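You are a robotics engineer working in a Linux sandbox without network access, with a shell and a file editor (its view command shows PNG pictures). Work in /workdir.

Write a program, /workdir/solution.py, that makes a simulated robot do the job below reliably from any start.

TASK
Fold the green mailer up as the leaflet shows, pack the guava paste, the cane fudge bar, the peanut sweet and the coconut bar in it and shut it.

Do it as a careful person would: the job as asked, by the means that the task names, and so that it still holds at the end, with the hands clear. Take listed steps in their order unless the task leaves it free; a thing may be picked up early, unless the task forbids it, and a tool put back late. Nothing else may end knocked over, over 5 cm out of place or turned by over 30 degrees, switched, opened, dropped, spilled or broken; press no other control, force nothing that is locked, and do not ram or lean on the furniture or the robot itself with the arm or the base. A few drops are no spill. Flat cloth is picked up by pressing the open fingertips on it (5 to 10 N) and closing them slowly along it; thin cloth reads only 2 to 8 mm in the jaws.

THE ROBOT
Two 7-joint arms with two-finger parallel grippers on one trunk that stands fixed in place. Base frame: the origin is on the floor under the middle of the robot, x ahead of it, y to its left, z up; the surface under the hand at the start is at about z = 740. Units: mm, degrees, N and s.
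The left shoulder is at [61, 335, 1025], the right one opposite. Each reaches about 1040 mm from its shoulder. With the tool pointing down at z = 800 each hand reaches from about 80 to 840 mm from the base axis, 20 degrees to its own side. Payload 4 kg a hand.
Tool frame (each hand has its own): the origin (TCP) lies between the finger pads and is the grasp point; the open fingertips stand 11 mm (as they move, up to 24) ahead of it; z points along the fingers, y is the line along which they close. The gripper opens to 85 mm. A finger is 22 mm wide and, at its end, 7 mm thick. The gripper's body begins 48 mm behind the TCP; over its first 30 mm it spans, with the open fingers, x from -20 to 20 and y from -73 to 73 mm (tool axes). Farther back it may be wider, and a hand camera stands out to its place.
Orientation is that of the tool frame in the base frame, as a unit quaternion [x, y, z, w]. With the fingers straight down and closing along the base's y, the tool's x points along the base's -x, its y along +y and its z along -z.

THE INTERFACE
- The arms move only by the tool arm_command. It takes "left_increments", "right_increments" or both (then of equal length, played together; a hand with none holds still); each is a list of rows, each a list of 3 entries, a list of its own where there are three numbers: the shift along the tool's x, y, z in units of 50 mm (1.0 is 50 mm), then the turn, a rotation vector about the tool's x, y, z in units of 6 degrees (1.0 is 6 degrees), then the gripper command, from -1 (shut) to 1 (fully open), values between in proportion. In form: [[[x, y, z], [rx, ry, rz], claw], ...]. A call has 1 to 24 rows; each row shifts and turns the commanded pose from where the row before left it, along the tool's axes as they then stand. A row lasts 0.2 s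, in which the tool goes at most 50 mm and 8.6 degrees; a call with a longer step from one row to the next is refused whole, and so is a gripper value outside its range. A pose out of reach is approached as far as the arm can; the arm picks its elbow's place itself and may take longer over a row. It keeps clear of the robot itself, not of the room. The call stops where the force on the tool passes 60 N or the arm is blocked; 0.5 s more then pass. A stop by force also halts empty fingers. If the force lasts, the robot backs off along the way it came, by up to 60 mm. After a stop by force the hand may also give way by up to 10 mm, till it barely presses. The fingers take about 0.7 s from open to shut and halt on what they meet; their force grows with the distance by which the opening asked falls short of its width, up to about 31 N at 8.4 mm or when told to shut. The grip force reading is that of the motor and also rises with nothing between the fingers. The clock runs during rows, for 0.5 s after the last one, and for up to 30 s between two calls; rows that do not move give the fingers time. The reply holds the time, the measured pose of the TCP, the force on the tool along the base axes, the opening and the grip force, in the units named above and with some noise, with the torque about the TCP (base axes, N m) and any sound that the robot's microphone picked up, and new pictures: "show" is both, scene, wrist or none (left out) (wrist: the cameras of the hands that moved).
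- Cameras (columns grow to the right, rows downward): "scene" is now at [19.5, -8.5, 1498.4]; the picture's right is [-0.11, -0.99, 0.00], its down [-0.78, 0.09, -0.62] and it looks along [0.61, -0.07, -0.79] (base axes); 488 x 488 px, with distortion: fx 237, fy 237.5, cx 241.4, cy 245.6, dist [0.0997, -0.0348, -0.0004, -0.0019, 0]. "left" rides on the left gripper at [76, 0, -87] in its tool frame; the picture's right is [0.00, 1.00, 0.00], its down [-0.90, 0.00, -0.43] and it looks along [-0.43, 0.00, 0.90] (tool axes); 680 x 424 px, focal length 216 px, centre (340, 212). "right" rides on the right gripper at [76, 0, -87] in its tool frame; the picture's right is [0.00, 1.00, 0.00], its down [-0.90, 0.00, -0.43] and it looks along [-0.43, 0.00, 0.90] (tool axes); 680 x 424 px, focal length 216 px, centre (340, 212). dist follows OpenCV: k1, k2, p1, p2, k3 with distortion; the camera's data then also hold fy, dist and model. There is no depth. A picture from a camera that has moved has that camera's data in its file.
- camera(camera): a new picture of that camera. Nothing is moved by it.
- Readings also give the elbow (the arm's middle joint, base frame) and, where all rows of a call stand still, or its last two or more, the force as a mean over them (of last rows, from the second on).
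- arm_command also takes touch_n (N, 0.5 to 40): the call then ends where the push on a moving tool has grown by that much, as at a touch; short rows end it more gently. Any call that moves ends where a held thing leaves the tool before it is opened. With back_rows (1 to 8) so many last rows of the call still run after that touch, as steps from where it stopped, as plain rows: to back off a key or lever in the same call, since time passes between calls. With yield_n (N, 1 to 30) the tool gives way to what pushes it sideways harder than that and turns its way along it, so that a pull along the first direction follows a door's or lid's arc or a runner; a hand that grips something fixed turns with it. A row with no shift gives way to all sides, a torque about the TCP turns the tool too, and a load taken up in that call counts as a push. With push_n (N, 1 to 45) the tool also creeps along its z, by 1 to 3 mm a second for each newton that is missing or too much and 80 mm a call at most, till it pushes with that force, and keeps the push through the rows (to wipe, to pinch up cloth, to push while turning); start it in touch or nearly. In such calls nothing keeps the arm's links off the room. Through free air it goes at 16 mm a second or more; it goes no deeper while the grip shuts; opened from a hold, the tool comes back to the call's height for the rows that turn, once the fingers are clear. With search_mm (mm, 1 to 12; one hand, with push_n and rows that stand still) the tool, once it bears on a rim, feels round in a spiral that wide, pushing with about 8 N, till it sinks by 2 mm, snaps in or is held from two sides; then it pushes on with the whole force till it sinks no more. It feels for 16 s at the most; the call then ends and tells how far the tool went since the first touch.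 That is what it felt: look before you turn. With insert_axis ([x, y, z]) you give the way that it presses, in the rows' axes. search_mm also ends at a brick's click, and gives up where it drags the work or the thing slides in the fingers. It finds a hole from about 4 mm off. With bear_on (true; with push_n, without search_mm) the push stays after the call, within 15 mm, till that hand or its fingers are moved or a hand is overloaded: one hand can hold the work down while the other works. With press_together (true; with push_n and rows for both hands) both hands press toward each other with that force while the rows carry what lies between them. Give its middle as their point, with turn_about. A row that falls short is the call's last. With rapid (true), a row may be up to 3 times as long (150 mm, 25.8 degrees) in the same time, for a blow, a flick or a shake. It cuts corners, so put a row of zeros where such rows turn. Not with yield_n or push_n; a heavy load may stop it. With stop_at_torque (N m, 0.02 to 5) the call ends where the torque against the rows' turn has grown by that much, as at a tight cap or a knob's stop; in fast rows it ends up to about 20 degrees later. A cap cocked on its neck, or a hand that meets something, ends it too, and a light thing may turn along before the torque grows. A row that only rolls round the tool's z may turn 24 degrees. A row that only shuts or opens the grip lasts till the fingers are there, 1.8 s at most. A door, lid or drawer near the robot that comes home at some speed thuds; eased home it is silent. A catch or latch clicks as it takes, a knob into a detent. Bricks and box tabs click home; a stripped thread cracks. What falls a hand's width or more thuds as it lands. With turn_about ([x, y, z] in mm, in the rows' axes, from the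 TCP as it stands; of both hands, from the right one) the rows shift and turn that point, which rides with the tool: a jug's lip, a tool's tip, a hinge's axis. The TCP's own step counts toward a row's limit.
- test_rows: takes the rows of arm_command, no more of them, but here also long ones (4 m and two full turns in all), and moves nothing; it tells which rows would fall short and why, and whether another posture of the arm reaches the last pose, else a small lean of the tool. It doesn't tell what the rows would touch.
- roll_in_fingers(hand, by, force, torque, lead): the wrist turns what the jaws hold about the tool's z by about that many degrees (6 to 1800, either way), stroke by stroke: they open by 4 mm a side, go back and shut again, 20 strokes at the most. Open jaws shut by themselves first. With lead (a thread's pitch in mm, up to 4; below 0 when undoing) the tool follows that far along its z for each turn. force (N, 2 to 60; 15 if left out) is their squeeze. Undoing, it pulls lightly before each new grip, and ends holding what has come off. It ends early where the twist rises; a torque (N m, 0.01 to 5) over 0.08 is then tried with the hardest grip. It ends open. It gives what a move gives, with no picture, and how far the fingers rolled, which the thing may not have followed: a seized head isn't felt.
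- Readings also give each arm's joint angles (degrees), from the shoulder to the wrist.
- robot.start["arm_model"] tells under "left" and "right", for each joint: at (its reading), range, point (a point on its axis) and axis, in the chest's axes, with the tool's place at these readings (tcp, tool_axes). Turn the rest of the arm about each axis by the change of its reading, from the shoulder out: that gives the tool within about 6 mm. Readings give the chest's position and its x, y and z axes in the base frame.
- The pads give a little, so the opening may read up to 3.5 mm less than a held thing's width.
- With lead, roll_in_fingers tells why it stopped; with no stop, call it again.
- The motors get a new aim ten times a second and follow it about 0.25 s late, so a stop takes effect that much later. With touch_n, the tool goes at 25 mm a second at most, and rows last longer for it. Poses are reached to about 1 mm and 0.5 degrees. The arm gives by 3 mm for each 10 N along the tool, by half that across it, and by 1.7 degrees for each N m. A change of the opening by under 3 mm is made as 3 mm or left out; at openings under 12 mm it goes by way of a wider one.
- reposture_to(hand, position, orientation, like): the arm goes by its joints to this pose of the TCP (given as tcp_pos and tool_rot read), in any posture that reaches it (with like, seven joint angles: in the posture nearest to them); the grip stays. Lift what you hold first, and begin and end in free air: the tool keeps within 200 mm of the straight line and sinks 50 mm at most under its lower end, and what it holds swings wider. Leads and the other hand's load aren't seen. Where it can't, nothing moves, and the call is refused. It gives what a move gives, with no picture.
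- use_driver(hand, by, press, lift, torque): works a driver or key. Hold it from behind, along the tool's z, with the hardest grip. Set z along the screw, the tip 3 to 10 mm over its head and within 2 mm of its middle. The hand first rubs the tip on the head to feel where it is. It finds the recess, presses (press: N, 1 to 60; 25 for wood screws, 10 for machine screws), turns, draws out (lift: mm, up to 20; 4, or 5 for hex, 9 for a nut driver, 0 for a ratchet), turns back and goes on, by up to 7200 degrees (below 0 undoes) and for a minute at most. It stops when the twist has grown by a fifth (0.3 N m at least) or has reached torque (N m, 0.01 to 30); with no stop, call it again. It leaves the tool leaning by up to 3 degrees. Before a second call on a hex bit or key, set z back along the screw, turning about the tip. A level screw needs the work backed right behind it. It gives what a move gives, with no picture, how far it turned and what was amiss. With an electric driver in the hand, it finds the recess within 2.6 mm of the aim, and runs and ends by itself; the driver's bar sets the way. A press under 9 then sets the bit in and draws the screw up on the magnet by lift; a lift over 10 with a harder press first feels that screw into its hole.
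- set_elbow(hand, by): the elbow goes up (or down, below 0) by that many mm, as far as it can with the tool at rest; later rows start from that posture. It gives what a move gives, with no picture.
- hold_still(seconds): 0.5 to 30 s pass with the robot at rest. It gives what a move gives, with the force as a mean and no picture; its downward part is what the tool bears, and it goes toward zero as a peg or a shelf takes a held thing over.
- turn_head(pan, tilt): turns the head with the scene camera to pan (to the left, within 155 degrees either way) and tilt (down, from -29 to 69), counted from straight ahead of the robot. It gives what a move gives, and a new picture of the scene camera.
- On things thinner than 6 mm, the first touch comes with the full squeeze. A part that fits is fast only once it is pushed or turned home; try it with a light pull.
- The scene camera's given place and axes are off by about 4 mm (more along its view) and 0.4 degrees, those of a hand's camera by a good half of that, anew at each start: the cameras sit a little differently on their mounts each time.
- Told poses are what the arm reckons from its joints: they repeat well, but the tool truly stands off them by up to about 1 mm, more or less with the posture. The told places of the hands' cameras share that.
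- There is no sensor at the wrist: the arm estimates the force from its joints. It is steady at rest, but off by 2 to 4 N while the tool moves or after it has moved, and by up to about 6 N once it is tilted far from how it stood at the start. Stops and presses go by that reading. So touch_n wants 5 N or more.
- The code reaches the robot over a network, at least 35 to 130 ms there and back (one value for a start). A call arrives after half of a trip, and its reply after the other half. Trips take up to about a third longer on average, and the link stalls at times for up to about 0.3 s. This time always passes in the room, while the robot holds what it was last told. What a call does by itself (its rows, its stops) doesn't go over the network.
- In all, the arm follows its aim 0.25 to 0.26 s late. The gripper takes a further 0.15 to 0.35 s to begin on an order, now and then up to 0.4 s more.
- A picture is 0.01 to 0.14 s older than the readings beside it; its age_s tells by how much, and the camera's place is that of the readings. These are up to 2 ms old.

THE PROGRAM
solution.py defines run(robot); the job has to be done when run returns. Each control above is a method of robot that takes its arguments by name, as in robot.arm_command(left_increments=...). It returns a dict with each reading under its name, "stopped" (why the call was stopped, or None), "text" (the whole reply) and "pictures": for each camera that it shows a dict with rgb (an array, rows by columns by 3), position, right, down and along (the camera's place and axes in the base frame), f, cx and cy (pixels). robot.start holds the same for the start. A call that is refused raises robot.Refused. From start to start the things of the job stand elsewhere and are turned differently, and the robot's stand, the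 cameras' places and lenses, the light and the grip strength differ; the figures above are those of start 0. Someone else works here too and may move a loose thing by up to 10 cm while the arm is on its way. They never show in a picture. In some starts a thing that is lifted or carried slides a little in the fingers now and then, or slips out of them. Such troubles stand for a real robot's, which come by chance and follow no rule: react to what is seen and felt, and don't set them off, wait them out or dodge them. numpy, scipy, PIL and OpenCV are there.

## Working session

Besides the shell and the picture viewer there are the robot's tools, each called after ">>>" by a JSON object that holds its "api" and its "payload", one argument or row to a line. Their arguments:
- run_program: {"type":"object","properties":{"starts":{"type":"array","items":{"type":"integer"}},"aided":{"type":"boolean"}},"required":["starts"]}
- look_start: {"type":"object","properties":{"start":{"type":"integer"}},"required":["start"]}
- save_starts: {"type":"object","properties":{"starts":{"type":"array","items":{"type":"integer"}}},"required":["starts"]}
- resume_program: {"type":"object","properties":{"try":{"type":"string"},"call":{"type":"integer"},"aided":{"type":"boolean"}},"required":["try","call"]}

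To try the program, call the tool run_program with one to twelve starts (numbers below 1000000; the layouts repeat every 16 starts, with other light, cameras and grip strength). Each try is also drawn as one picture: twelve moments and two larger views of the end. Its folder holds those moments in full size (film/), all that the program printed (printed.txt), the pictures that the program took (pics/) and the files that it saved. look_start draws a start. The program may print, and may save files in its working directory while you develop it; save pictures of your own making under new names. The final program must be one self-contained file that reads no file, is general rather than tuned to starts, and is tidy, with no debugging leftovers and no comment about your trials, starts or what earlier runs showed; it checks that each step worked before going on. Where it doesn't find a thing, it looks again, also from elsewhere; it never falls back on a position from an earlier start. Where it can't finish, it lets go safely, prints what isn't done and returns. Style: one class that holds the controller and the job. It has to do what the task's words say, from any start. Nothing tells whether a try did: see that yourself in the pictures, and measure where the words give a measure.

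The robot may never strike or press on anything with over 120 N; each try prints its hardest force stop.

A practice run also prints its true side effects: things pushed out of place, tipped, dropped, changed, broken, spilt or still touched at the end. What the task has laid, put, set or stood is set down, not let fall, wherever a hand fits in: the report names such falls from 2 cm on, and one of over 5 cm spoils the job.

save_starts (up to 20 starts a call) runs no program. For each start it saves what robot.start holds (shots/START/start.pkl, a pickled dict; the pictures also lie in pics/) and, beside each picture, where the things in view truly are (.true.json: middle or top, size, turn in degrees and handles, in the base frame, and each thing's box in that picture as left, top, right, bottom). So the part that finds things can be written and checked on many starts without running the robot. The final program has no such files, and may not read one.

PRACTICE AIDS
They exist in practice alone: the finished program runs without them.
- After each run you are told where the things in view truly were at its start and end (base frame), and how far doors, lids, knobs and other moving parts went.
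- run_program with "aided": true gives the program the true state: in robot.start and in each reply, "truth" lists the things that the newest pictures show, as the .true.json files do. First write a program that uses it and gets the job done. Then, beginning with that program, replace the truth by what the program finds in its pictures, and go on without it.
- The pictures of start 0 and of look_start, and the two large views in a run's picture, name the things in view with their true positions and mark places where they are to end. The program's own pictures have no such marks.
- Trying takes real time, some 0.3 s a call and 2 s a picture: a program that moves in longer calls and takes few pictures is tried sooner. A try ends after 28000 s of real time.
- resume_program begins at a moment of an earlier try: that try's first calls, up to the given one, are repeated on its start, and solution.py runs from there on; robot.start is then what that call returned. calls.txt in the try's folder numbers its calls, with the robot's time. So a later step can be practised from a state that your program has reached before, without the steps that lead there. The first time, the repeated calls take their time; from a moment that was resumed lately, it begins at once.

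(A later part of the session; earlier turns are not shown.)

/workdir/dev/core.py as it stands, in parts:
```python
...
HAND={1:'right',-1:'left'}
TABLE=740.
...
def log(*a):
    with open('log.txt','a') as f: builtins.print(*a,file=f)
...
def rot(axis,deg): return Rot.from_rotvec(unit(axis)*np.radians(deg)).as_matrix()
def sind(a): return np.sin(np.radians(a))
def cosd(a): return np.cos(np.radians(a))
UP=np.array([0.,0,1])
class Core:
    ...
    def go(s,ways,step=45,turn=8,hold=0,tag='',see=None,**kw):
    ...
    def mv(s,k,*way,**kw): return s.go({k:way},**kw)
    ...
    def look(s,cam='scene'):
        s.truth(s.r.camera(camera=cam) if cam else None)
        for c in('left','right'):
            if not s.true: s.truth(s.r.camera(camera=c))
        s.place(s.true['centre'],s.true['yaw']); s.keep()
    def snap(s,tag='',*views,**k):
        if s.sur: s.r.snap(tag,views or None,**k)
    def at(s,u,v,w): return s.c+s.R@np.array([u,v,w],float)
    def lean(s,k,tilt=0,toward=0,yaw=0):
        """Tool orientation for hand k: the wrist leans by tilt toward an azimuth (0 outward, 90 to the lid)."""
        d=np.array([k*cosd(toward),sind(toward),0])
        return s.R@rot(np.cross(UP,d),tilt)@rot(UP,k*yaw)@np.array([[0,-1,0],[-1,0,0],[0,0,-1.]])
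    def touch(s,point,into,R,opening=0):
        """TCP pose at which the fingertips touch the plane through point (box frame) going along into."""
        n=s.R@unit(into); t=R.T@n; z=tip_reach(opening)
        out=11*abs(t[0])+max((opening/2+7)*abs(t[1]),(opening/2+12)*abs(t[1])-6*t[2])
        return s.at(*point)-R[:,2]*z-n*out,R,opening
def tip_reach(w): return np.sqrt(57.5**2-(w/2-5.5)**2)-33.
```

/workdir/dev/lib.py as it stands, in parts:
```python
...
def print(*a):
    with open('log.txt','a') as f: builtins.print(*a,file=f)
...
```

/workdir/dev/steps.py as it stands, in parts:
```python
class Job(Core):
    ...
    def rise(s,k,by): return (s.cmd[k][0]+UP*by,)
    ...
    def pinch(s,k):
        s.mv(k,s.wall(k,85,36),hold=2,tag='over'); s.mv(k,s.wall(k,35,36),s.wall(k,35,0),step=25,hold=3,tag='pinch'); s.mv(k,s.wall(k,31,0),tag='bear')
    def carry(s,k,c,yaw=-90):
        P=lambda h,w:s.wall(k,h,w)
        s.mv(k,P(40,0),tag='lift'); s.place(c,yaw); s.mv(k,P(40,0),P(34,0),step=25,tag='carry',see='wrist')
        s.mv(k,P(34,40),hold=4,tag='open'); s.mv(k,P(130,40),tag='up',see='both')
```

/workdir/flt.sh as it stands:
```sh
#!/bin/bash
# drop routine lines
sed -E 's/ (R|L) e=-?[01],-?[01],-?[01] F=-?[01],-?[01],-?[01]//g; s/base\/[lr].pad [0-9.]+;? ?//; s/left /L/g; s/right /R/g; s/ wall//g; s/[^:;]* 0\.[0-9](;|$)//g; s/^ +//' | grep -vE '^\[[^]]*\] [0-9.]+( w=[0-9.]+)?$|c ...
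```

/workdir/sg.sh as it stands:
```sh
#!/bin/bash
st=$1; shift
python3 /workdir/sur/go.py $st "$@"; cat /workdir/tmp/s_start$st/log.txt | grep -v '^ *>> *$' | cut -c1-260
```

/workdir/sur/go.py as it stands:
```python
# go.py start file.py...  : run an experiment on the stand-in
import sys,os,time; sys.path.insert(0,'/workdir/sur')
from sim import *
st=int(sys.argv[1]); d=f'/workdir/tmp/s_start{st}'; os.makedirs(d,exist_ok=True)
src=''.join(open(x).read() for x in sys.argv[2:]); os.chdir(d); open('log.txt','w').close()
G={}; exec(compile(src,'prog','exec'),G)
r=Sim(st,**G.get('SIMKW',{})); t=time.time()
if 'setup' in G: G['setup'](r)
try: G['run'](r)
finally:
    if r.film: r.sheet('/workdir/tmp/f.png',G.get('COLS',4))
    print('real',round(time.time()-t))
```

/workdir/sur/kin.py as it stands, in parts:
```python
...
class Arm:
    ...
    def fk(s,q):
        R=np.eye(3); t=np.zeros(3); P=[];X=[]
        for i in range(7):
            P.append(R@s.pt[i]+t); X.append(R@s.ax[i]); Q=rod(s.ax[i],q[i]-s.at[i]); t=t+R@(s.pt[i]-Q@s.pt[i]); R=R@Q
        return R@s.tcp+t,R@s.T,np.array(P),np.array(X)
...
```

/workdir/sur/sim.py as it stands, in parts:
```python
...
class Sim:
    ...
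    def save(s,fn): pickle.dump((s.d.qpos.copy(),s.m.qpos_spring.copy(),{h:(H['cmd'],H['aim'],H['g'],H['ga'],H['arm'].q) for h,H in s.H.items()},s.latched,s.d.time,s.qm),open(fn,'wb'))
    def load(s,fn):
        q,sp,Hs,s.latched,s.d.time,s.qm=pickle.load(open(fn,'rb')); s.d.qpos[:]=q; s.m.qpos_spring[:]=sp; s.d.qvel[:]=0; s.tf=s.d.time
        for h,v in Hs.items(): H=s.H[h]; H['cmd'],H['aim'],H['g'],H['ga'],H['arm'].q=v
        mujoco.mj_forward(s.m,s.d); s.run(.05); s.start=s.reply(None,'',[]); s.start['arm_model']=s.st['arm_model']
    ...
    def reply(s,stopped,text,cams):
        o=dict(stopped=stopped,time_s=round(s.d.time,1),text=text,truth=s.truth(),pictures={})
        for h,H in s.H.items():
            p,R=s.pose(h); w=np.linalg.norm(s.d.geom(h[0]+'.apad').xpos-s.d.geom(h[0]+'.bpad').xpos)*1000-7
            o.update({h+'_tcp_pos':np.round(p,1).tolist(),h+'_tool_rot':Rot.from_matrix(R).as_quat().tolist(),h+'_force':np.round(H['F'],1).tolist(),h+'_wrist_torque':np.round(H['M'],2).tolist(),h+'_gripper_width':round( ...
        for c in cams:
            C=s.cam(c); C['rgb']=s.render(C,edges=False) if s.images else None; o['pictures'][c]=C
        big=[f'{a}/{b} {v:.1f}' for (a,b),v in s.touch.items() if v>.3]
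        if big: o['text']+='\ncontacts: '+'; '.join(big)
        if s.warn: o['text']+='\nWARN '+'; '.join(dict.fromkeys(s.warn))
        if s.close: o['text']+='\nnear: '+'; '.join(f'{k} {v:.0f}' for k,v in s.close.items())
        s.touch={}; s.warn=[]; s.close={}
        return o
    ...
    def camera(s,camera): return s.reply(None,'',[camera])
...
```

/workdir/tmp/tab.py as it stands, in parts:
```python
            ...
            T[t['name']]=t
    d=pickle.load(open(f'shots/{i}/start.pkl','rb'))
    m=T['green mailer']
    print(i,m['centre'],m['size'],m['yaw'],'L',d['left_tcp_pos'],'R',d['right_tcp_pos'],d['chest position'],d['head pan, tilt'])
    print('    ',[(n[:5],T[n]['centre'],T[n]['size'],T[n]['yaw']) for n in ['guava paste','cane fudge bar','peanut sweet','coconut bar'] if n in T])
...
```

View /workdir/runs/020_start10/film.png

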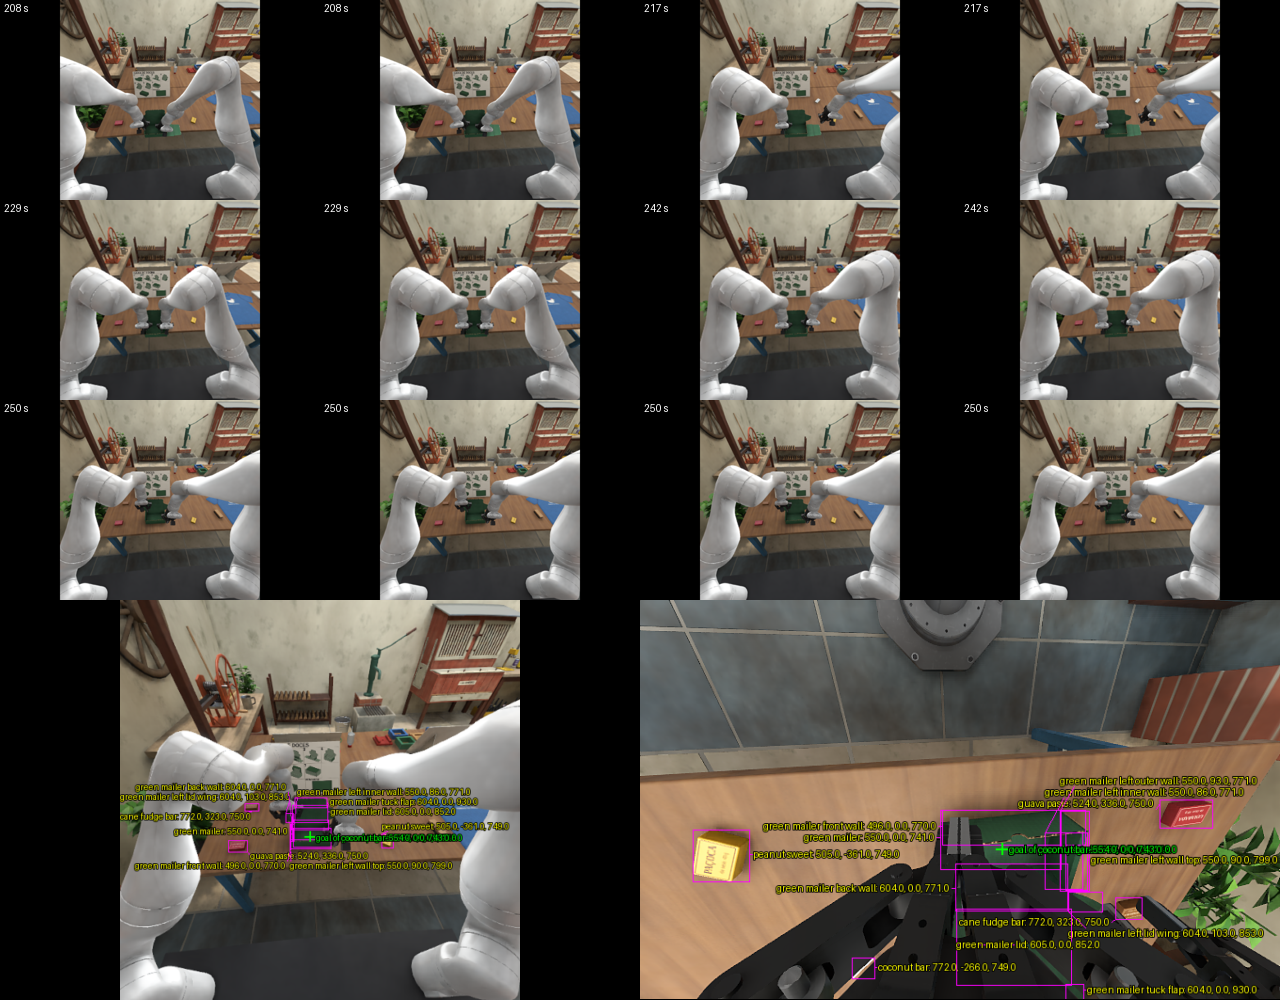

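```bash
cd /workdir; cat >> dev/steps.py <<'E'
    SW={'coconut bar':(68,34,18,-29,0),'peanut sweet':(58,38,18,27,0),'guava paste':(66,40,20,-31,18),'cane fudge bar':(64,38,20,30,18)}
    def find(s,name,k):
        for c in(HAND[k],'scene'):
            for t in s.r.camera(camera=c)['truth']:
                if t['name']==name: return np.array(t['centre']),t['yaw']
    def pack(s,name,k,grip=3):
        L,W,H,u,z=s.SW[name]; c,yaw=s.find(name,k)
        yaw=(yaw+k*35+90)%180-90-k*35
        Q=rot(UP,yaw)@np.diag([-1.,1,-1]); tilt=rot([0,1,0],10); reach=tip_reach(W)
        def P(c,Q,h,w): R=Q@tilt; return np.r_[c[:2],TABLE+h+2]-R[:,2]*reach+Q[:,0]*3,R,w
        s.mv(k,P(c,Q,110,70),tag='over '+name,see='wrist'); s.mv(k,P(c,Q,30,70),P(c,Q,3,70),step=25,tag='down')
        s.mv(k,P(c,Q,3,W+6),P(c,Q,3,W+6),P(c,Q,3,W+6),P(c,Q,3,W-grip),hold=3,tag='grip'); log('      grip force',s.last[HAND[k]+'_gripper_force'])
        s.mv(k,P(c,Q,100,None),step=25,tag='lift',see='wrist'); B=s.lean(k); d=s.at(u,2,0)
        s.mv(k,P(s.at(k*190,-20,0),B,100,None),P(d,B,100,None),step=30,tag='carry'); s.mv(k,P(d,B,20+z,None),step=20,tag='lower'); s.mv(k,P(d,B,5.5+z,None),step=6,tag='set')
        s.mv(k,P(d,B,5.5+z,W+7),hold=3,tag='open'); s.mv(k,P(d,B,100,None),step=25,tag='up',see='wrist'); s.snap('pack',(0,3),(90,3))
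        s.mv(k,P(s.at(k*230,-20,0),B,120,None),tag='out')
        log('      ',[(t['centre'],t['yaw']) for t in s.r.camera(camera='scene')['truth'] if t['name']==name])
    def lid(s,th):
        return np.array([0,54,59.25]),np.array([0,-sind(th),cosd(th)]),np.array([0,-cosd(th),-sind(th)])
    def frame(s,x,z): return s.R@np.column_stack([x,np.cross(z,x),z])
    def wings(s,top=58):
        def P(k,b,th,t=66,w=0):
            H,a,d=s.lid(th); r=np.array([k*cosd(b),0,0])+d*sind(b); R=s.frame(-r,-a)
            return s.at(*(H+[83*k,0,0]+r*26+a*(t+24))),R,w
        both=lambda f,**kw:s.go({k:f(k) for k in HAND},**kw)
        both(lambda k:[(P(k,0,0,125)[0]+s.R@[70*k,0,0],*P(k,0,0,125,40)[1:]),P(k,0,0,125,40)],tag='over wings',see='both')
        both(lambda k:[P(k,0,0,66,40),P(k,0,0)],step=20,hold=4,tag='pinch',see='wrist'); s.snap('wings',(0,89),(90,3))
        both(lambda k:[P(k,b,0) for b in np.linspace(0,93,9)[1:]],turn=4,tag='fold',see='wrist'); s.snap('wings',(0,89))
        both(lambda k:[P(k,93,t) for t in np.linspace(0,top,11)[1:]],turn=3,tag='lid',hold=5,see='both'); s.snap('lid',(90,3),(40,25))
        both(lambda k:[P(k,93,top,66,16)],hold=4,tag='open',see='wrist')
        both(lambda k:[P(k,93,top,185,16)],step=20,tag='back',see='both'); s.snap('lid',(90,3))
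    def tuck(s,th=52,top=95):
        def P(a,u=66,w=0,th=th):
            H,e,d=s.lid(th); r=e*cosd(a)+d*sind(a)
            return s.at(*(H+e*105+r*41+[u+24,0,0])),s.frame(-r,[-1,0,0]),w
        RH=s.lean(-1,18); Q=lambda h:(s.at(-92.5,36,h)-RH[:,2]*24.2,RH,0)
        s.go({1:[(s.at(200,-70,230),s.lean(1,45,-45,-120),60),P(0,130,60,47)],-1:[(s.at(-170,-40,200),s.lean(-1,20),0),Q(100)]},tag='to tuck',see='both')
        s.mv(-1,Q(66),Q(50),step=10,tag='hold')
        s.mv(1,P(0,66,60,47),step=20,tag='in'); s.mv(1,P(0,66,0,th),hold=4,tag='pinch',see='wrist'); s.snap('tuck',(90,3),(40,25))
        s.mv(1,*[P(a) for a in np.linspace(0,top,13)[1:]],turn=2,hold=5,tag='roll',see='both'); s.snap('tuck',(90,3),(40,25))
        s.mv(1,*[P(a) for a in np.linspace(top,58,5)[1:]],turn=3,tag='unroll'); s.mv(1,P(58,66,24),hold=3,tag='open'); s.mv(1,P(58,130,24),tag='out',see='both')
        s.mv(-1,Q(110),tag='up')
    def shut(s):
        RA=s.lean(1,50,-50,0); RB=s.lean(-1,25,20,0)
        def A(th,a,r=31):
            H,e,d=s.lid(th); t=e*cosd(a)+d*sind(a); n=d*cosd(a)-e*sind(a); return s.touch(H+e*105+t*r-n*1.25+[8,0,0],n,RA)
        def B(th,t=62,off=0):
            H,e,d=s.lid(th); return s.touch(H+e*t-d*(1.25+off)+[-8,0,0],d,RB)
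        s.go({1:[(s.at(150,-110,190),s.lean(1,60,-30,-40),0),A(35,30)],-1:[s.rise(-1,60),B(30,62,25)]},tag='to shut')
        s.mv(-1,B(40),B(53),step=8,tag='on lid',see='both'); s.snap('shut',(90,3),(40,25))
        s.mv(1,A(50,40),*[A(53,a) for a in range(50,111,10)],A(53,113),step=8,tag='tuck in',see='both'); s.snap('shut',(90,3))
        s.go({1:[A(58,113),A(63,111,30),A(69,106,27)],-1:[B(58),B(63),B(69)]},step=12,tag='enter',see='both'); s.snap('shut',(90,3))
        s.mv(1,(s.cmd[1][0]+s.R@[15,-25,10],),(s.cmd[1][0]+s.R@[90,-50,50],),tag='A off',see='both')
        s.mv(-1,B(76),B(83),B(89),step=5,tag='down',see='both'); s.snap('shut',(90,3))
        s.mv(-1,B(85,95,15),tag='up',see='both'); s.mv(-1,B(91,95),B(92,95,-6),step=5,hold=5,tag='press',see='both'); s.mv(-1,s.rise(-1,100),hold=5,tag='end',see='both'); s.snap('shut',(90,3),(40,25))
E
cat > dev/r7.py <<'E'
def setup(r):
    r.load('/workdir/tmp/s_start10/sides.pkl')
def run(robot):
    j=Job(robot); j.look(None)
    j.mv(1,j.rise(1,60)); j.pinch(-1); j.carry(-1,(560,0)); j.look()
    j.go({k:[(j.at(230*k,-20,150),j.lean(k))] for k in HAND})
    for n,k in zip(j.SW,(1,1,-1,-1)): j.pack(n,k)
    robot.save('packed.pkl')
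E
./sg.sh 10 dev/core.py dev/steps.py dev/r7.py | ./flt.sh n | grep -v '^=' | cut -c1-200
```

```text
real 11
>> contacts: Lfront ear/Linner 3.7; Lback ear/Linner 4.2; l.pad/Louter 36.5; l.pad/
[bear] 166.4 L e=-0,-0,4 F=-0,-0,6 w=8.6
>> contacts: Lfront ear/Linner 3.8; Lback ear/Linner 4.3; l.pad/Louter 35.6; l.pad/
>> contacts: Lfront ear/Linner 4.1; Lback ear/Linner 4.6; l.pad/Louter 37.6; l.pad/
>> contacts: Lfront ear/Linner 4.7; Lback ear/Linner 5.3; l.pad/Louter 41.9; l.pad/Linner 42.8; Lfront ear/Lwall top 1.7; Lback e
>> contacts: Lfront ear/Linner 3.8; Lback ear/Linner 4.3; l.pad/Louter 35.4; l.pad/Linner 35.4
[] 172.1 w=19.2 w=37.3
>> WARN RUNREACHED 20mm 4deg
>> WARN RUNREACHED 12mm 2deg
>> contacts: coconut bar/r.pad 36.5
>> WARN RUNREACHED 12mm 2deg
grip force 11.2
>> contacts: coconut bar/r.pad 36.0
>> WARN RUNREACHED 19mm 4deg
>> contacts: coconut bar/r.pad 36.0
>> WARN Rj6 limit; RUNREACHED 8mm 2deg
>> near: r.plug/tuck flap 0
>> contacts: coconut bar/r.pad 36.0
>> near: r.plug/tuck flap 0; r.plug/lid 0
[set] 183.6 R e=-0,-0,2 F=-0,-1,3 w=34.1
>> contacts: Rback ear/Rwall top 3.4; Lback ear/Lwall top 3.3; coconut bar/r.pad 36.0; lid/r.plug 2.2; base/coconut bar 2.4
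>> near: r.plug/lid -0
>> contacts: base/coconut bar 2.0; lid/r.plug 1.9; Rback ear/Rwall top 3.4; Lback ear/Lwall top 3.3; coconut bar/r.pad 33.9
>> near: r.plug/lid -0; r.acoupler/Lwall top 5; r.acoupler/Linner 4; r.afollower/Linner 0
>> contacts: base/coconut bar 1.0; Rback ear/Rwall top 1.6; Lback ear/Lwall top 1.5; lid/r.plug 1.4;
>> near: r.plug/lid 0; r.plug/tuck flap 0
>> WARN Rj6 limit
>> near: r.plug/tuck flap 4
[([562.1, 28.3, 751.5], 179.9)]
>> WARN Rj6 limit
>> contacts: peanut sweet/r.pad 36.7
grip force 10.9
>> contacts: peanut sweet/r.pad 36.1
>> contacts: peanut sweet/r.pad 36.1;
>> WARN Rj6 limit
>> near: r.plug/tuck flap 0
>> contacts: peanut sweet/r.pad 36.2;
>> near: r.plug/tuck flap -0; r.plug/lid 0
[set] 197.4 R e=-0,-0,1 F=-0,-1,2 w=38.1
>> contacts: lid/r.plug 2.3; Rback ear/Rwall top 3.0; Lback ear/Lwall top 3.0; peanut sweet/r.pad 36.1; base/peanut sweet 2.2
>> near: r.plug/lid -0
>> contacts: base/peanut sweet 1.7; lid/r.plug 1.7; Rback ear/Rwall top 3.0; Lback ear/Lwall top 3.0; peanut sweet/r.pad 34.0
>> near: r.plug/lid -0; r.bcoupler/Rwall top 0; r.bcoupler/Rinner 5
>> contacts: Rback ear/Rwall top 1.9; Lback ear/Lwall top 1.9
>> WARN Rj6 limit
>> near: r.plug/lid 0; r.plug/tuck flap 0
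>> WARN Rj6 limit
[([565.1, -29.1, 751.5], -178.7)]
>> contacts: guava paste/l.pad 36.6
grip force 10.8
>> contacts: guava paste/l.pad 36.1
>> contacts: guava paste/l.pad 36.0
>> near: l.plug/tuck flap 1
>> contacts: Rback ear/Rwall top 1.1; Lback ear/Lwall top 1.1; guava paste/l.pad 36.1;
>> near: l.plug/tuck flap -0; l.plug/lid 0
>> contacts: base/coconut bar 3.3; Rback ear/Rwall top 1.5; Lback ear/Lwall top 1.5; guava paste/l.pad 36.0; coconut bar/guava paste 2.8
>> near: l.plug/lid -0; l.plug/tuck flap 0
>> contacts: base/coconut bar 1.0; Rback ear/Rwall top 1.7; Lback ear/Lwall top 1.7; guava paste/l.pad 34.1
>> near: l.plug/lid -0
>> contacts: base/coconut bar 1.0; Rback ear/Rwall top 1.7; Lback ear/Lwall top 1.7;
>> near: l.plug/lid 0; l.plug/tuck flap 0
>> contacts: base/coconut bar 1.0;
[([561.9, 30.2, 770.5], 180.0)]
>> contacts: base/coconut bar 1.0;
>> contacts: base/coconut bar 1.0;
>> contacts: base/coconut bar 1.0; cane fudge bar/l.pad 36.6
grip force 10.9
>> contacts: base/coconut bar 1.0; cane fudge bar/l.pad 36.0
>> contacts: base/coconut bar 1.0; cane fudge bar/l.pad 36.0
>> near: l.plug/tuck flap 0
>> contacts: base/coconut bar 1.0; cane fudge bar/l.pad 36.0;
>> near: l.plug/tuck flap -0; l.plug/lid 0
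>> contacts: base/peanut sweet 3.2; base/coconut bar 1.0; Rback ear/Rwall top 1.2; Lback ear/Lwall top 1.2; cane fudge bar/l.pad 36.0; cane fudge bar/peanut sweet 2.7
>> near: l.plug/lid -0; l.plug/tuck flap -0
>> contacts: base/peanut sweet 1.1; base/coconut bar 1.0; Rback ear/Rwall top 1.4; Lback ear/Lwall top 1.4; cane fudge bar/l.pad 34.1
>> near: l.plug/lid -0
>> contacts: base/peanut sweet 1.0; base/coconut bar 1.0; Rback ear/Rwall top 1.4; Lback ear/Lwall top 1.4;
>> near: l.plug/lid 1; l.plug/tuck flap 0
>> contacts: base/peanut sweet 1.0; base/coconut bar 1.0;
[([561.8, -30.8, 770.5], -180.0)]
```

```bash
cd /workdir; sed -i 's/tilt=rot(\[0,1,0\],10)/tilt=rot([0,1,0],-12)/' dev/steps.py
python3 - <<'E'
p='sur/sim.py'; t=open(p).read()
t=t.replace("for (a,b),v in s.touch.items() if v>.3]","for (a,b),v in s.touch.items() if v>.3 and (os.environ.get('V') or '.' in a+b and 'pad' not in a+b)]")
open(p,'w').write(t)
E
./sg.sh 10 dev/core.py dev/steps.py dev/r7.py | ./flt.sh n | grep -v '^=' | cut -c1-200
cat > dev/r8.py <<'E'
def setup(r):
    r.load('/workdir/tmp/s_start10/packed.pkl')
def run(robot):
    j=Job(robot); j.look(None)
    j.wings(); j.tuck(); j.shut()
E
./sg.sh 10 dev/core.py dev/steps.py dev/r8.py | ./flt.sh n | sed -E 's/ [LR](fro|bac|out|top|inn)[a-z]*=[0-9]*//g; s/ (fro|bac)=[0-9]*//g' | cut -c1-200
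```

```text
real 10
[bear] 166.4 L e=-0,-0,4 F=-0,-0,6 w=8.6
[] 172.1 w=19.2 w=37.3
grip force 11.2
>> near: r.acoupler/Linner 6
>> near: r.acoupler/Lwall top 5; r.acoupler/Linner 4; r.afollower/Linner 0
[([562.0, 28.2, 751.5], 180.0)]
grip force 10.9
>> near: r.bcoupler/Rwall top 5; r.bcoupler/Rinner 0; r.bfollower/Rinner 0
[([561.9, -27.8, 751.5], -180.0)]
grip force 10.8
[([562.0, 30.2, 770.5], 180.0)]
grip force 10.9
[([562.0, -30.8, 770.5], -180.0)]
real 15
= [559.9, -0.8, 741.2] -90.0
[over wings] 237.4 w=37.3 w=37.3
= [559.9, -0.8, 741.2] -90.0
[pinch] 239.3 R e=2,-0,-0 F=4,0,-0 L e=-1,0,-0 F=-4,0,-0
= [562.4, -0.8, 741.2] -90.0
[fold] 242.8 R e=-1,0,0 F=-2,0,0 w=1.9 L e=1,0,0 F=2,-0,0 w=1.9
>> WARN Lj7 limit; Rj7 limit; arms -33mm apart
= [560.7, -0.8, 741.3] -90.0 Rlidwin=93 Llidwin=93
>> WARN arms -104mm apart
[lid] 248.4 R e=-1,0,1 F=-2,0,1 w=1.9 L e=1,0,1 F=2,0,1 w=1.9
>> WARN arms -103mm apart
= [562.4, -0.8, 741.2] -90.0 tilt 0.1 lid=54 Rlidwin=93 Llidwin=93
[open] 249.7 w=13.0 w=13.0
>> WARN arms -103mm apart
= [562.4, -0.8, 741.2] -90.0 lid=36 Rlidwin=85 Llidwin=85
[back] 251.2 w=13.0 w=13.0
>> WARN arms -104mm apart
= [562.4, -0.8, 741.2] -90.0 lid=25 Rlidwin=78 Llidwin=78
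>> WARN Lj6 limit; Lj4 limit; LUNREACHED 21mm 4deg; RUNREACHED 12mm 2deg; arms -53mm apart
>> contacts: l.back/Llid wing 5.7
= [561.2, -5.7, 741.2] -90.1 lid=25 Rlidwin=48 Llidwin=50
>> contacts: l.back/Llid wing 3.0
>> near: l.bfollower/lid 5; l.bcoupler/lid 0; l.bfollower/Llid wing 0; l.bcoupler/Llid wing 0
>> near: l.bcoupler/lid -0; l.bcoupler/Llid wing 0; l.bfollower/Llid wing 1
>> near: l.bcoupler/lid -0; l.bcoupler/Llid wing 0; l.bfollower/Llid wing 0
= [557.3, -12.5, 741.2] -89.1 lid=24 Rlidwin=49 Llidwin=56
>> near: l.bcoupler/lid -0; l.bcoupler/Llid wing 0; l.bfollower/Llid wing 0; r.afollower/Router 5; r.afollower/Rwall top 6
>> near: l.bcoupler/lid 0; l.bcoupler/Llid wing 0; l.bfollower/Llid wing 0; r.afollower/Router 5; r.afollower/Rwall top 0
= [557.1, -12.8, 741.2] -89.0 lid=25 Rlidwin=49 Llidwin=55
>> near: l.bcoupler/lid 0; l.bcoupler/Llid wing 0; l.bfollower/Llid wing 1; r.afollower/Router 6
>> near: l.bcoupler/lid 0; l.bcoupler/Llid wing 0; l.bfollower/Llid wing 1
>> near: l.bcoupler/lid 0; l.bcoupler/Llid wing 0; l.bfollower/Llid wing 1
= [557.0, -13.0, 741.2] -89.0 lid=25 Rlidwin=49 Llidwin=55
>> contacts: l.back/Llid wing 1.5
>> WARN Rj7 limit
>> WARN Rj7 limit
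[on lid] 279.0 L e=-0,5,9 F=-1,12,15
= [551.3, -14.7, 741.2] -87.3 lid=35 tucfla=-33 Rlidwin=28 Llidwin=28
>> WARN Rj7 limit
>> near: r.blink/tuck flap 5
= [551.1, -14.6, 741.2] -87.2 lid=42 tucfla=-19 Rlidwin=20 Llidwin=20
[enter] 283.2 L e=0,1,3 F=1,1,5
>> WARN Rj7 limit
= [550.9, -14.6, 741.2] -87.2 lid=60 tucfla=-19 Rlidwin=7 Llidwin=7
>> WARN RUNREACHED 26mm 5deg
= [550.8, -14.5, 741.2] -87.2 lid=60 tucfla=-19 Rlidwin=7 Llidwin=7
[down] 285.6 L e=0,0,4 F=0,0,6
= [550.8, -14.5, 741.2] -87.2 lid=80 tucfla=-19 Rlidwin=-3 Llidwin=-3
[up] 286.1 L e=0,-0,1 F=-0,-0,2
= [527.1, -13.1, 741.2] -80.5 lid=66 tucfla=-17 Rlidwin=4 Llidwin=4
[press] 288.8 L e=0,-0,8 F=-0,-1,13
= [527.4, -13.0, 741.2] -80.5 lid=88 tucfla=-19 Rlidwin=-7 Llidwin=-7
= [525.0, -12.9, 741.2] -79.7 lid=67 tucfla=-16 Rlidwin=3 Llidwin=3
```

View /workdir/tmp/f.png

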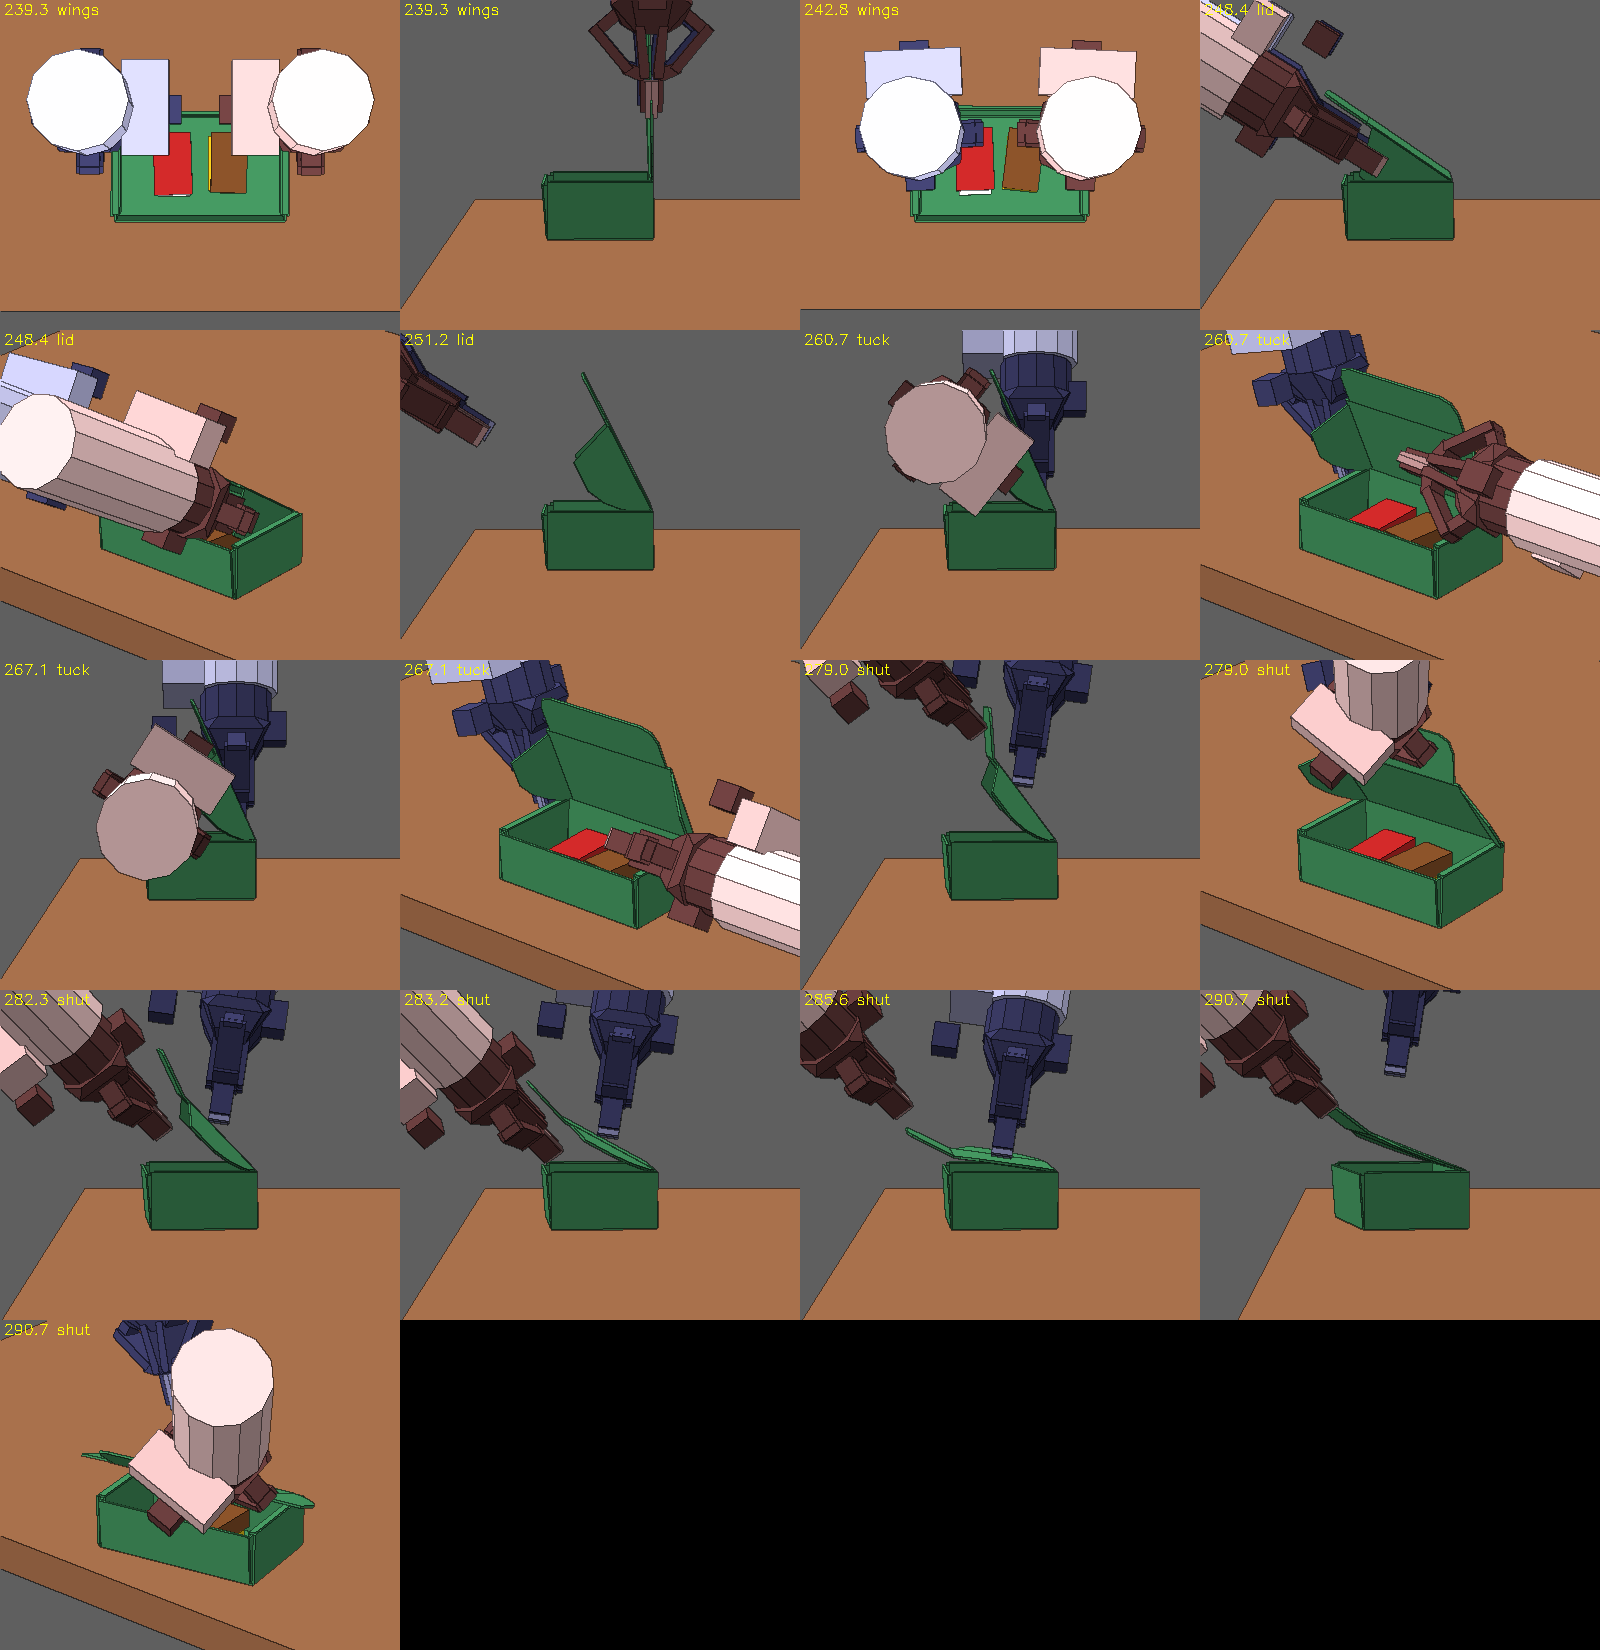

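```bash
cd /workdir; python3 - <<'E'
import json
for l in open('tmp/s_start10/joints.txt').readlines()[-30:]:
    d=json.loads(l); print(d[0][:10].ljust(10),[round(x) for x in d[1][2]],[round(x) for x in d[2][2]])
d=json.loads(open('runs/020_start10/joints.txt').readlines()[-1]); print(d[1][2],d[2][2])
import pickle
s=pickle.load(open('shots/10/start.pkl','rb')); print(s['left_joint angles'],s['right_joint angles']); print([j['range'] for j in s['arm_model']['right']['joints']])
E
cat sur/kin.py
```

```text
carry      [53, 45, 23, 78, 168, -51, -30] [38, 29, 34, 107, 157, -38, 9]
lower      [52, 50, 22, 81, 166, -43, -30] [38, 29, 34, 107, 157, -38, 9]
set        [52, 51, 22, 81, 166, -41, -30] [38, 29, 34, 107, 157, -38, 9]
open       [52, 51, 22, 81, 166, -41, -30] [38, 29, 34, 107, 157, -38, 9]
up         [53, 45, 23, 78, 168, -51, -30] [38, 29, 34, 107, 157, -38, 9]
out        [28, 27, 21, 106, 168, -36, -2] [38, 29, 34, 107, 157, -38, 9]
over wings [40, 48, 43, 60, 149, -82, -94] [45, 51, 56, 61, 140, -86, -88]
pinch      [41, 51, 42, 66, 148, -74, -92] [45, 54, 54, 67, 138, -78, -86]
fold       [55, 60, 72, 70, 124, -85, -174] [55, 60, 72, 71, 124, -85, -174]
lid        [99, 85, 80, 132, 37, -37, -121] [99, 85, 80, 132, 37, -37, -120]
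open       [99, 85, 80, 132, 37, -37, -121] [99, 85, 80, 132, 37, -37, -120]
back       [117, 70, 84, 142, 46, -24, -122] [117, 71, 84, 142, 46, -24, -121]
to tuck    [-2, 47, -29, 79, 5, 52, 159] [-32, 69, -24, 98, -61, 76, 25]
hold       [-1, 51, -28, 81, 6, 46, 160] [-32, 69, -24, 98, -61, 76, 25]
in         [-1, 51, -28, 81, 6, 46, 160] [-27, 69, -27, 101, -67, 70, 28]
pinch      [-1, 51, -28, 81, 6, 46, 160] [-28, 71, -27, 102, -67, 69, 34]
roll       [-1, 51, -28, 81, 6, 46, 160] [-35, 85, -40, 96, -52, 57, 123]
unroll     [-1, 51, -28, 81, 6, 46, 160] [-32, 79, -34, 101, -59, 61, 92]
open       [-1, 51, -28, 81, 6, 46, 160] [-32, 79, -34, 101, -59, 61, 92]
out        [-1, 51, -28, 81, 6, 46, 160] [-38, 78, -31, 98, -54, 68, 88]
up         [-2, 47, -29, 78, 5, 53, 159] [-38, 78, -31, 98, -54, 68, 88]
to shut    [5, 57, -31, 56, 1, 70, 156] [1, 31, -38, 128, -19, -24, 175]
on lid     [4, 53, -32, 70, 0, 60, 156] [1, 31, -38, 128, -19, -24, 175]
tuck in    [4, 53, -32, 70, 0, 60, 156] [5, 44, -36, 133, -15, -43, 174]
enter      [3, 53, -32, 74, 0, 56, 156] [7, 49, -35, 135, -14, -49, 174]
A off      [3, 53, -32, 74, 0, 56, 156] [-16, 33, -45, 140, -6, -28, 173]
down       [3, 54, -32, 76, 0, 53, 157] [-16, 33, -45, 140, -6, -28, 173]
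up         [2, 50, -33, 82, -1, 51, 156] [-16, 33, -45, 140, -6, -28, 173]
press      [3, 52, -32, 84, 0, 47, 156] [-16, 33, -45, 140, -6, -28, 173]
end        [2, 44, -34, 79, -2, 59, 154] [-16, 33, -45, 140, -6, -28, 173]
[45.1, 41.0, 33.3, 81.1, 156.3, -64.7, -8.2] [47.5, 23.6, 27.4, 109.2, 153.3, -48.5, -5.9]
[-20.2, 24.4, -49.7, 79.7, 18.5, 84.3, 151.2] [-36.0, 37.6, -79.4, 88.6, 37.0, 84.7, 135.2]
import numpy as np
from scipy.spatial.transform import Rotation as Rot
def rod(a,t):
    K=np.array([[0,-a[2],a[1]],[a[2],0,-a[0]],[-a[1],a[0],0]]); return np.eye(3)+np.sin(t)*K+(1-np.cos(t))*K@K
def rotvec(R):
    v=np.array([R[2,1]-R[1,2],R[0,2]-R[2,0],R[1,0]-R[0,1]])/2; s=np.linalg.norm(v); c=(np.trace(R)-1)/2
    if s<1e-9: return v
    return v/s*np.arctan2(s,c)
class Arm:
    def __init__(s,start,h):
        m=start['arm_model'][h]; C=np.array(start['chest position']); A=np.array(start['chest axes']).T
        s.at=np.radians(m['at']); s.lim=np.radians(m['range']); s.pt=np.array(m['point'])@A.T+C
        s.ax=np.array(m['axis'])@A.T; s.ax/=np.linalg.norm(s.ax,axis=1)[:,None]
        s.tcp=A@np.array(m['tcp'])+C; s.T=Rot.from_matrix(A@np.array(m['tool_axes']).T).as_matrix(); s.q=s.at.copy()
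    def fk(s,q):
        R=np.eye(3); t=np.zeros(3); P=[];X=[]
        for i in range(7):
            P.append(R@s.pt[i]+t); X.append(R@s.ax[i]); Q=rod(s.ax[i],q[i]-s.at[i]); t=t+R@(s.pt[i]-Q@s.pt[i]); R=R@Q
        return R@s.tcp+t,R@s.T,np.array(P),np.array(X)
    def ik(s,p,R,q=None,it=30):
        q=(s.q if q is None else q).copy()
        for _ in range(it):
            a,B,P,X=s.fk(q); e=np.r_[(p-a)/1000,rotvec(R@B.T)*.3]
            if np.abs(e).max()<2e-5: break
            J=np.vstack([np.cross(X,(a-P)/1000).T,X.T*.3]); free=np.ones(7,bool)
            for _ in range(3):
                Jf=J*free; dq=Jf.T@np.linalg.solve(Jf@Jf.T+1e-4*np.eye(6),e)
                bad=((q+dq<s.lim[:,0])|(q+dq>s.lim[:,1]))&free
                if not bad.any(): break
                free&=~bad
            q=np.clip(q+dq*min(1,.2/max(np.abs(dq).max(),1e-9)),s.lim[:,0],s.lim[:,1])
        a,B,P,X=s.fk(q)
        return q,np.linalg.norm(p-a),np.degrees(np.linalg.norm(rotvec(R@B.T)))
    def caps(s,q=None):
        a,B,P,X=s.fk(s.q if q is None else q)
        return [(P[1],P[3],52),(P[3],P[5],48),(P[5],a-B[:,2]*145,46)]
def segdist(a,b,c,d):
    t=np.linspace(0,1,25)[:,None]; P=a+t*(b-a); e=d-c; k=np.clip((P-c)@e/(e@e),0,1)[:,None]
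    return np.linalg.norm(P-c-k*e,axis=1).min()Traceback (most recent call last):
  File "<stdin>", line 6, in <module>
KeyError: 'joints'
```

```bash
cd /workdir; python3 - <<'E'
import json,pickle,sys
sys.path.insert(0,'sur')
from kin import *
s=pickle.load(open('shots/10/start.pkl','rb')); print(s['arm_model']['right']['range'])
A={h:Arm(s,h) for h in('left','right')}
prev=None
for f in('015_start10','020_start10'):
  for l in open(f'runs/{f}/joints.txt').readlines():
    d=json.loads(l); q=np.array([d[1][2],d[2][2]])
    if prev is None or np.abs(q-prev).max()>35:
        print(d[0][:9].ljust(9),*[str([round(x) for x in d[i][2]]).replace(' ','').ljust(32)+str(np.round(A[h].fk(np.radians(d[i][2]))[2][3]).astype(int)).ljust(18) for i,h in((1,'left'),(2,'right'))]); prev=q
for i in range(16):
    s=pickle.load(open(f'shots/{i}/start.pkl','rb')); print(i,np.round(s['left_joint angles']).astype(int),np.round(s['right_joint angles']).astype(int),np.round(s['left_tcp_pos']),np.round(s['right_tcp_pos']),s['chest position'])
E
```

```text
[[-175.0, 175.0], [-126.0, 126.0], [-175.0, 175.0], [2.0, 145.0], [-175.0, 175.0], [-117.0, 117.0], [-175.0, 175.0]]
over      [8,56,-36,77,35,58,127]         [ 404  290 1264]   [-11,63,-59,82,57,67,127]       [ 425 -412 1218]  
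a         [49,35,-14,121,62,29,63]        [ 222  151 1369]   [-31,93,-68,53,13,72,103]       [ 415 -556 1008]  
to hold   [66,61,3,143,140,73,-21]        [ 218   -3 1227]   [-29,92,-68,59,12,65,101]       [ 424 -541 1013]  
a         [-22,56,-47,115,172,-10,1]      [ 380  464 1263]   [61,38,-21,132,88,47,20]        [ 188 -107 1358]  
to hold   [27,40,-5,113,150,-14,-2]       [ 302  212 1348]   [54,29,-20,127,78,43,42]        [ 184 -172 1394]  
round     [26,41,-6,113,149,-13,0]        [ 311  216 1342]   [-52,60,-79,110,39,49,143]      [ 275 -621 1240]  
90        [26,41,-6,113,149,-12,0]        [ 311  216 1342]   [-27,57,-48,122,57,2,123]       [ 369 -494 1258]  
top       [26,41,-6,113,149,-12,0]        [ 311  216 1342]   [22,40,-6,122,31,-11,123]       [ 313 -231 1346]  
off       [26,41,-6,113,149,-12,0]        [ 311  216 1342]   [-42,80,-70,109,48,32,143]      [ 358 -616 1106]  
to ear    [26,41,-6,113,149,-12,0]        [ 311  216 1342]   [20,38,-30,140,119,30,22]       [ 304 -249 1357]  
90        [26,41,-6,113,149,-12,0]        [ 311  216 1342]   [0,41,-19,119,140,-17,24]       [ 333 -335 1345]  
to ear    [-9,61,-10,87,132,-59,38]       [ 422  395 1228]   [28,41,-3,113,142,-14,8]        [ 307 -207 1342]  
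90        [-19,50,-34,123,85,-10,91]      [ 361  438 1298]   [28,41,-3,113,142,-14,8]        [ 307 -206 1342]  
top       [26,40,-1,123,36,-12,115]       [ 304  217 1348]   [28,41,-3,113,142,-14,8]        [ 307 -207 1342]  
off       [-44,82,-73,111,58,33,134]      [ 350  629 1088]   [28,41,-3,113,142,-14,8]        [ 307 -207 1342]  
to ear    [15,41,-38,140,114,36,24]       [ 323  266 1347]   [28,41,-3,113,142,-14,8]        [ 307 -207 1342]  
90        [1,40,-18,121,134,-16,29]       [ 328  332 1349]   [28,41,-3,113,142,-14,8]        [ 307 -207 1342]  
to back   [15,37,6,86,152,-56,4]          [ 307  270 1360]   [28,41,-3,113,142,-14,8]        [ 307 -207 1342]  
below     [-24,53,-8,125,116,-35,82]      [ 363  473 1279]   [29,39,-4,119,131,-10,16]       [ 296 -205 1350]  
o60       [22,31,5,118,133,-33,23]        [ 261  253 1386]   [29,39,-4,119,131,-10,16]       [ 296 -206 1350]  
clear     [51,39,26,110,152,-37,-7]       [ 231  125 1350]   [21,19,18,118,150,-46,16]       [ 192 -286 1422]  
below     [51,39,26,110,152,-37,-6]       [ 231  125 1350]   [-30,54,-14,128,115,-30,84]     [ 351 -502 1275]  
o60       [51,39,26,110,152,-37,-6]       [ 232  126 1350]   [20,30,2,120,134,-31,20]        [ 260 -263 1389]  
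up        [56,33,32,107,157,-46,-12]      [ 193  143 1377]   [55,32,30,108,158,-46,-15]      [ 193 -150 1381]  
over      [56,33,32,107,157,-47,-11]      [ 196  143 1376]   [29,39,-4,119,130,-10,16]       [ 295 -206 1351]  
clear     [53,38,28,109,153,-40,-8]       [ 223  123 1353]   [22,19,20,118,149,-46,18]       [ 193 -281 1421]  
below     [53,38,28,109,152,-40,-7]       [ 223  123 1353]   [-28,53,-11,128,115,-31,84]     [ 356 -492 1277]  
o110      [53,38,28,109,152,-40,-7]       [ 223  123 1353]   [49,35,24,111,151,-37,-8]       [ 226 -148 1366]  
0 [  7  32 -29  73  15  79 145] [  33   37   73   90  -36   80 -137] [ 528.  128. 1019.] [ 512. -406.  988.] [-0.3, -0.1, 1024.6]
1 [-13  21 -35  86  13  76 157] [-28  45 -63  77  40  81 147] [ 484.  247. 1035.] [ 570. -302.  972.] [0.1, 0.0, 1024.8]
2 [-26  22 -67  89  20  82 138] [-17  31 -55  80  26  82 142] [ 418.  190. 1068.] [ 504. -205. 1035.] [0.0, -0.1, 1024.9]
3 [  0  30 -35  74  17  81 146] [-30  22 -71  89  21  84 137] [ 520.  158. 1034.] [ 415. -198. 1075.] [-0.1, 0.1, 1024.8]
4 [  2  14 -26  90   6  78 151] [  1  21 -38  84  13  80 140] [ 423.  179. 1062.] [ 440. -131. 1055.] [-0.1, 0.0, 1024.8]
5 [ -2  29 -36  74  17  82 146] [-11  33 -46  85  24  72 141] [ 518.  165. 1040.] [ 511. -186.  977.] [0.2, 0.1, 1024.7]
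6 [-10  30 -47  76  22  83 144] [-36  37 -79  88  36  85 136] [ 511.  185. 1047.] [ 477. -260. 1034.] [0.2, 0.0, 1024.8]
7 [  6  19 -30  86  10  77 144] [-53  37 -92  92  37  90 139] [ 440.  134. 1043.] [ 436. -324. 1057.] [-0.1, -0.0, 1024.7]
8 [-11  25 -36  88  15  72 153] [-38  40 -81  92  39  83 133] [ 493.  228. 1002.] [ 473. -269. 1011.] [0.0, -0.1, 1024.7]
9 [-26  42 -72  89  40  79 130] [-21  34 -57  90  29  73 140] [497. 220. 979.] [ 496. -221.  977.] [0.1, -0.0, 1024.7]
10 [-20  24 -50  80  18  84 151] [-36  38 -79  89  37  85 135] [ 488.  239. 1071.] [ 476. -262. 1027.] [-0.2, -0.0, 1024.7]
11 [ 17  22 -22  76   8  84 141] [-31  40 -61  83  35  77 149] [ 451.   89. 1072.] [ 545. -310.  977.] [0.0, -0.1, 1024.9]
12 [  0  18 -35  85  10  80 144] [-15  32 -49  87  25  73 142] [ 435.  151. 1064.] [ 504. -204.  983.] [0.1, 0.0, 1024.8]
13 [ -7  24 -35  79  14  81 152] [-30  33 -70  85  31  83 140] [ 502.  208. 1051.] [ 485. -245. 1036.] [0.0, -0.1, 1024.9]
14 [ 12  18 -22  80   7  84 146] [-31  37 -56  84  31  75 152] [ 441.  128. 1081.] [ 536. -321.  978.] [0.1, -0.0, 1024.9]
15 [ -8  29 -39  85  19  72 147] [-23  32 -63  82  29  83 140] [506. 196. 990.] [ 497. -219. 1037.] [0.0, -0.1, 1024.8]
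```

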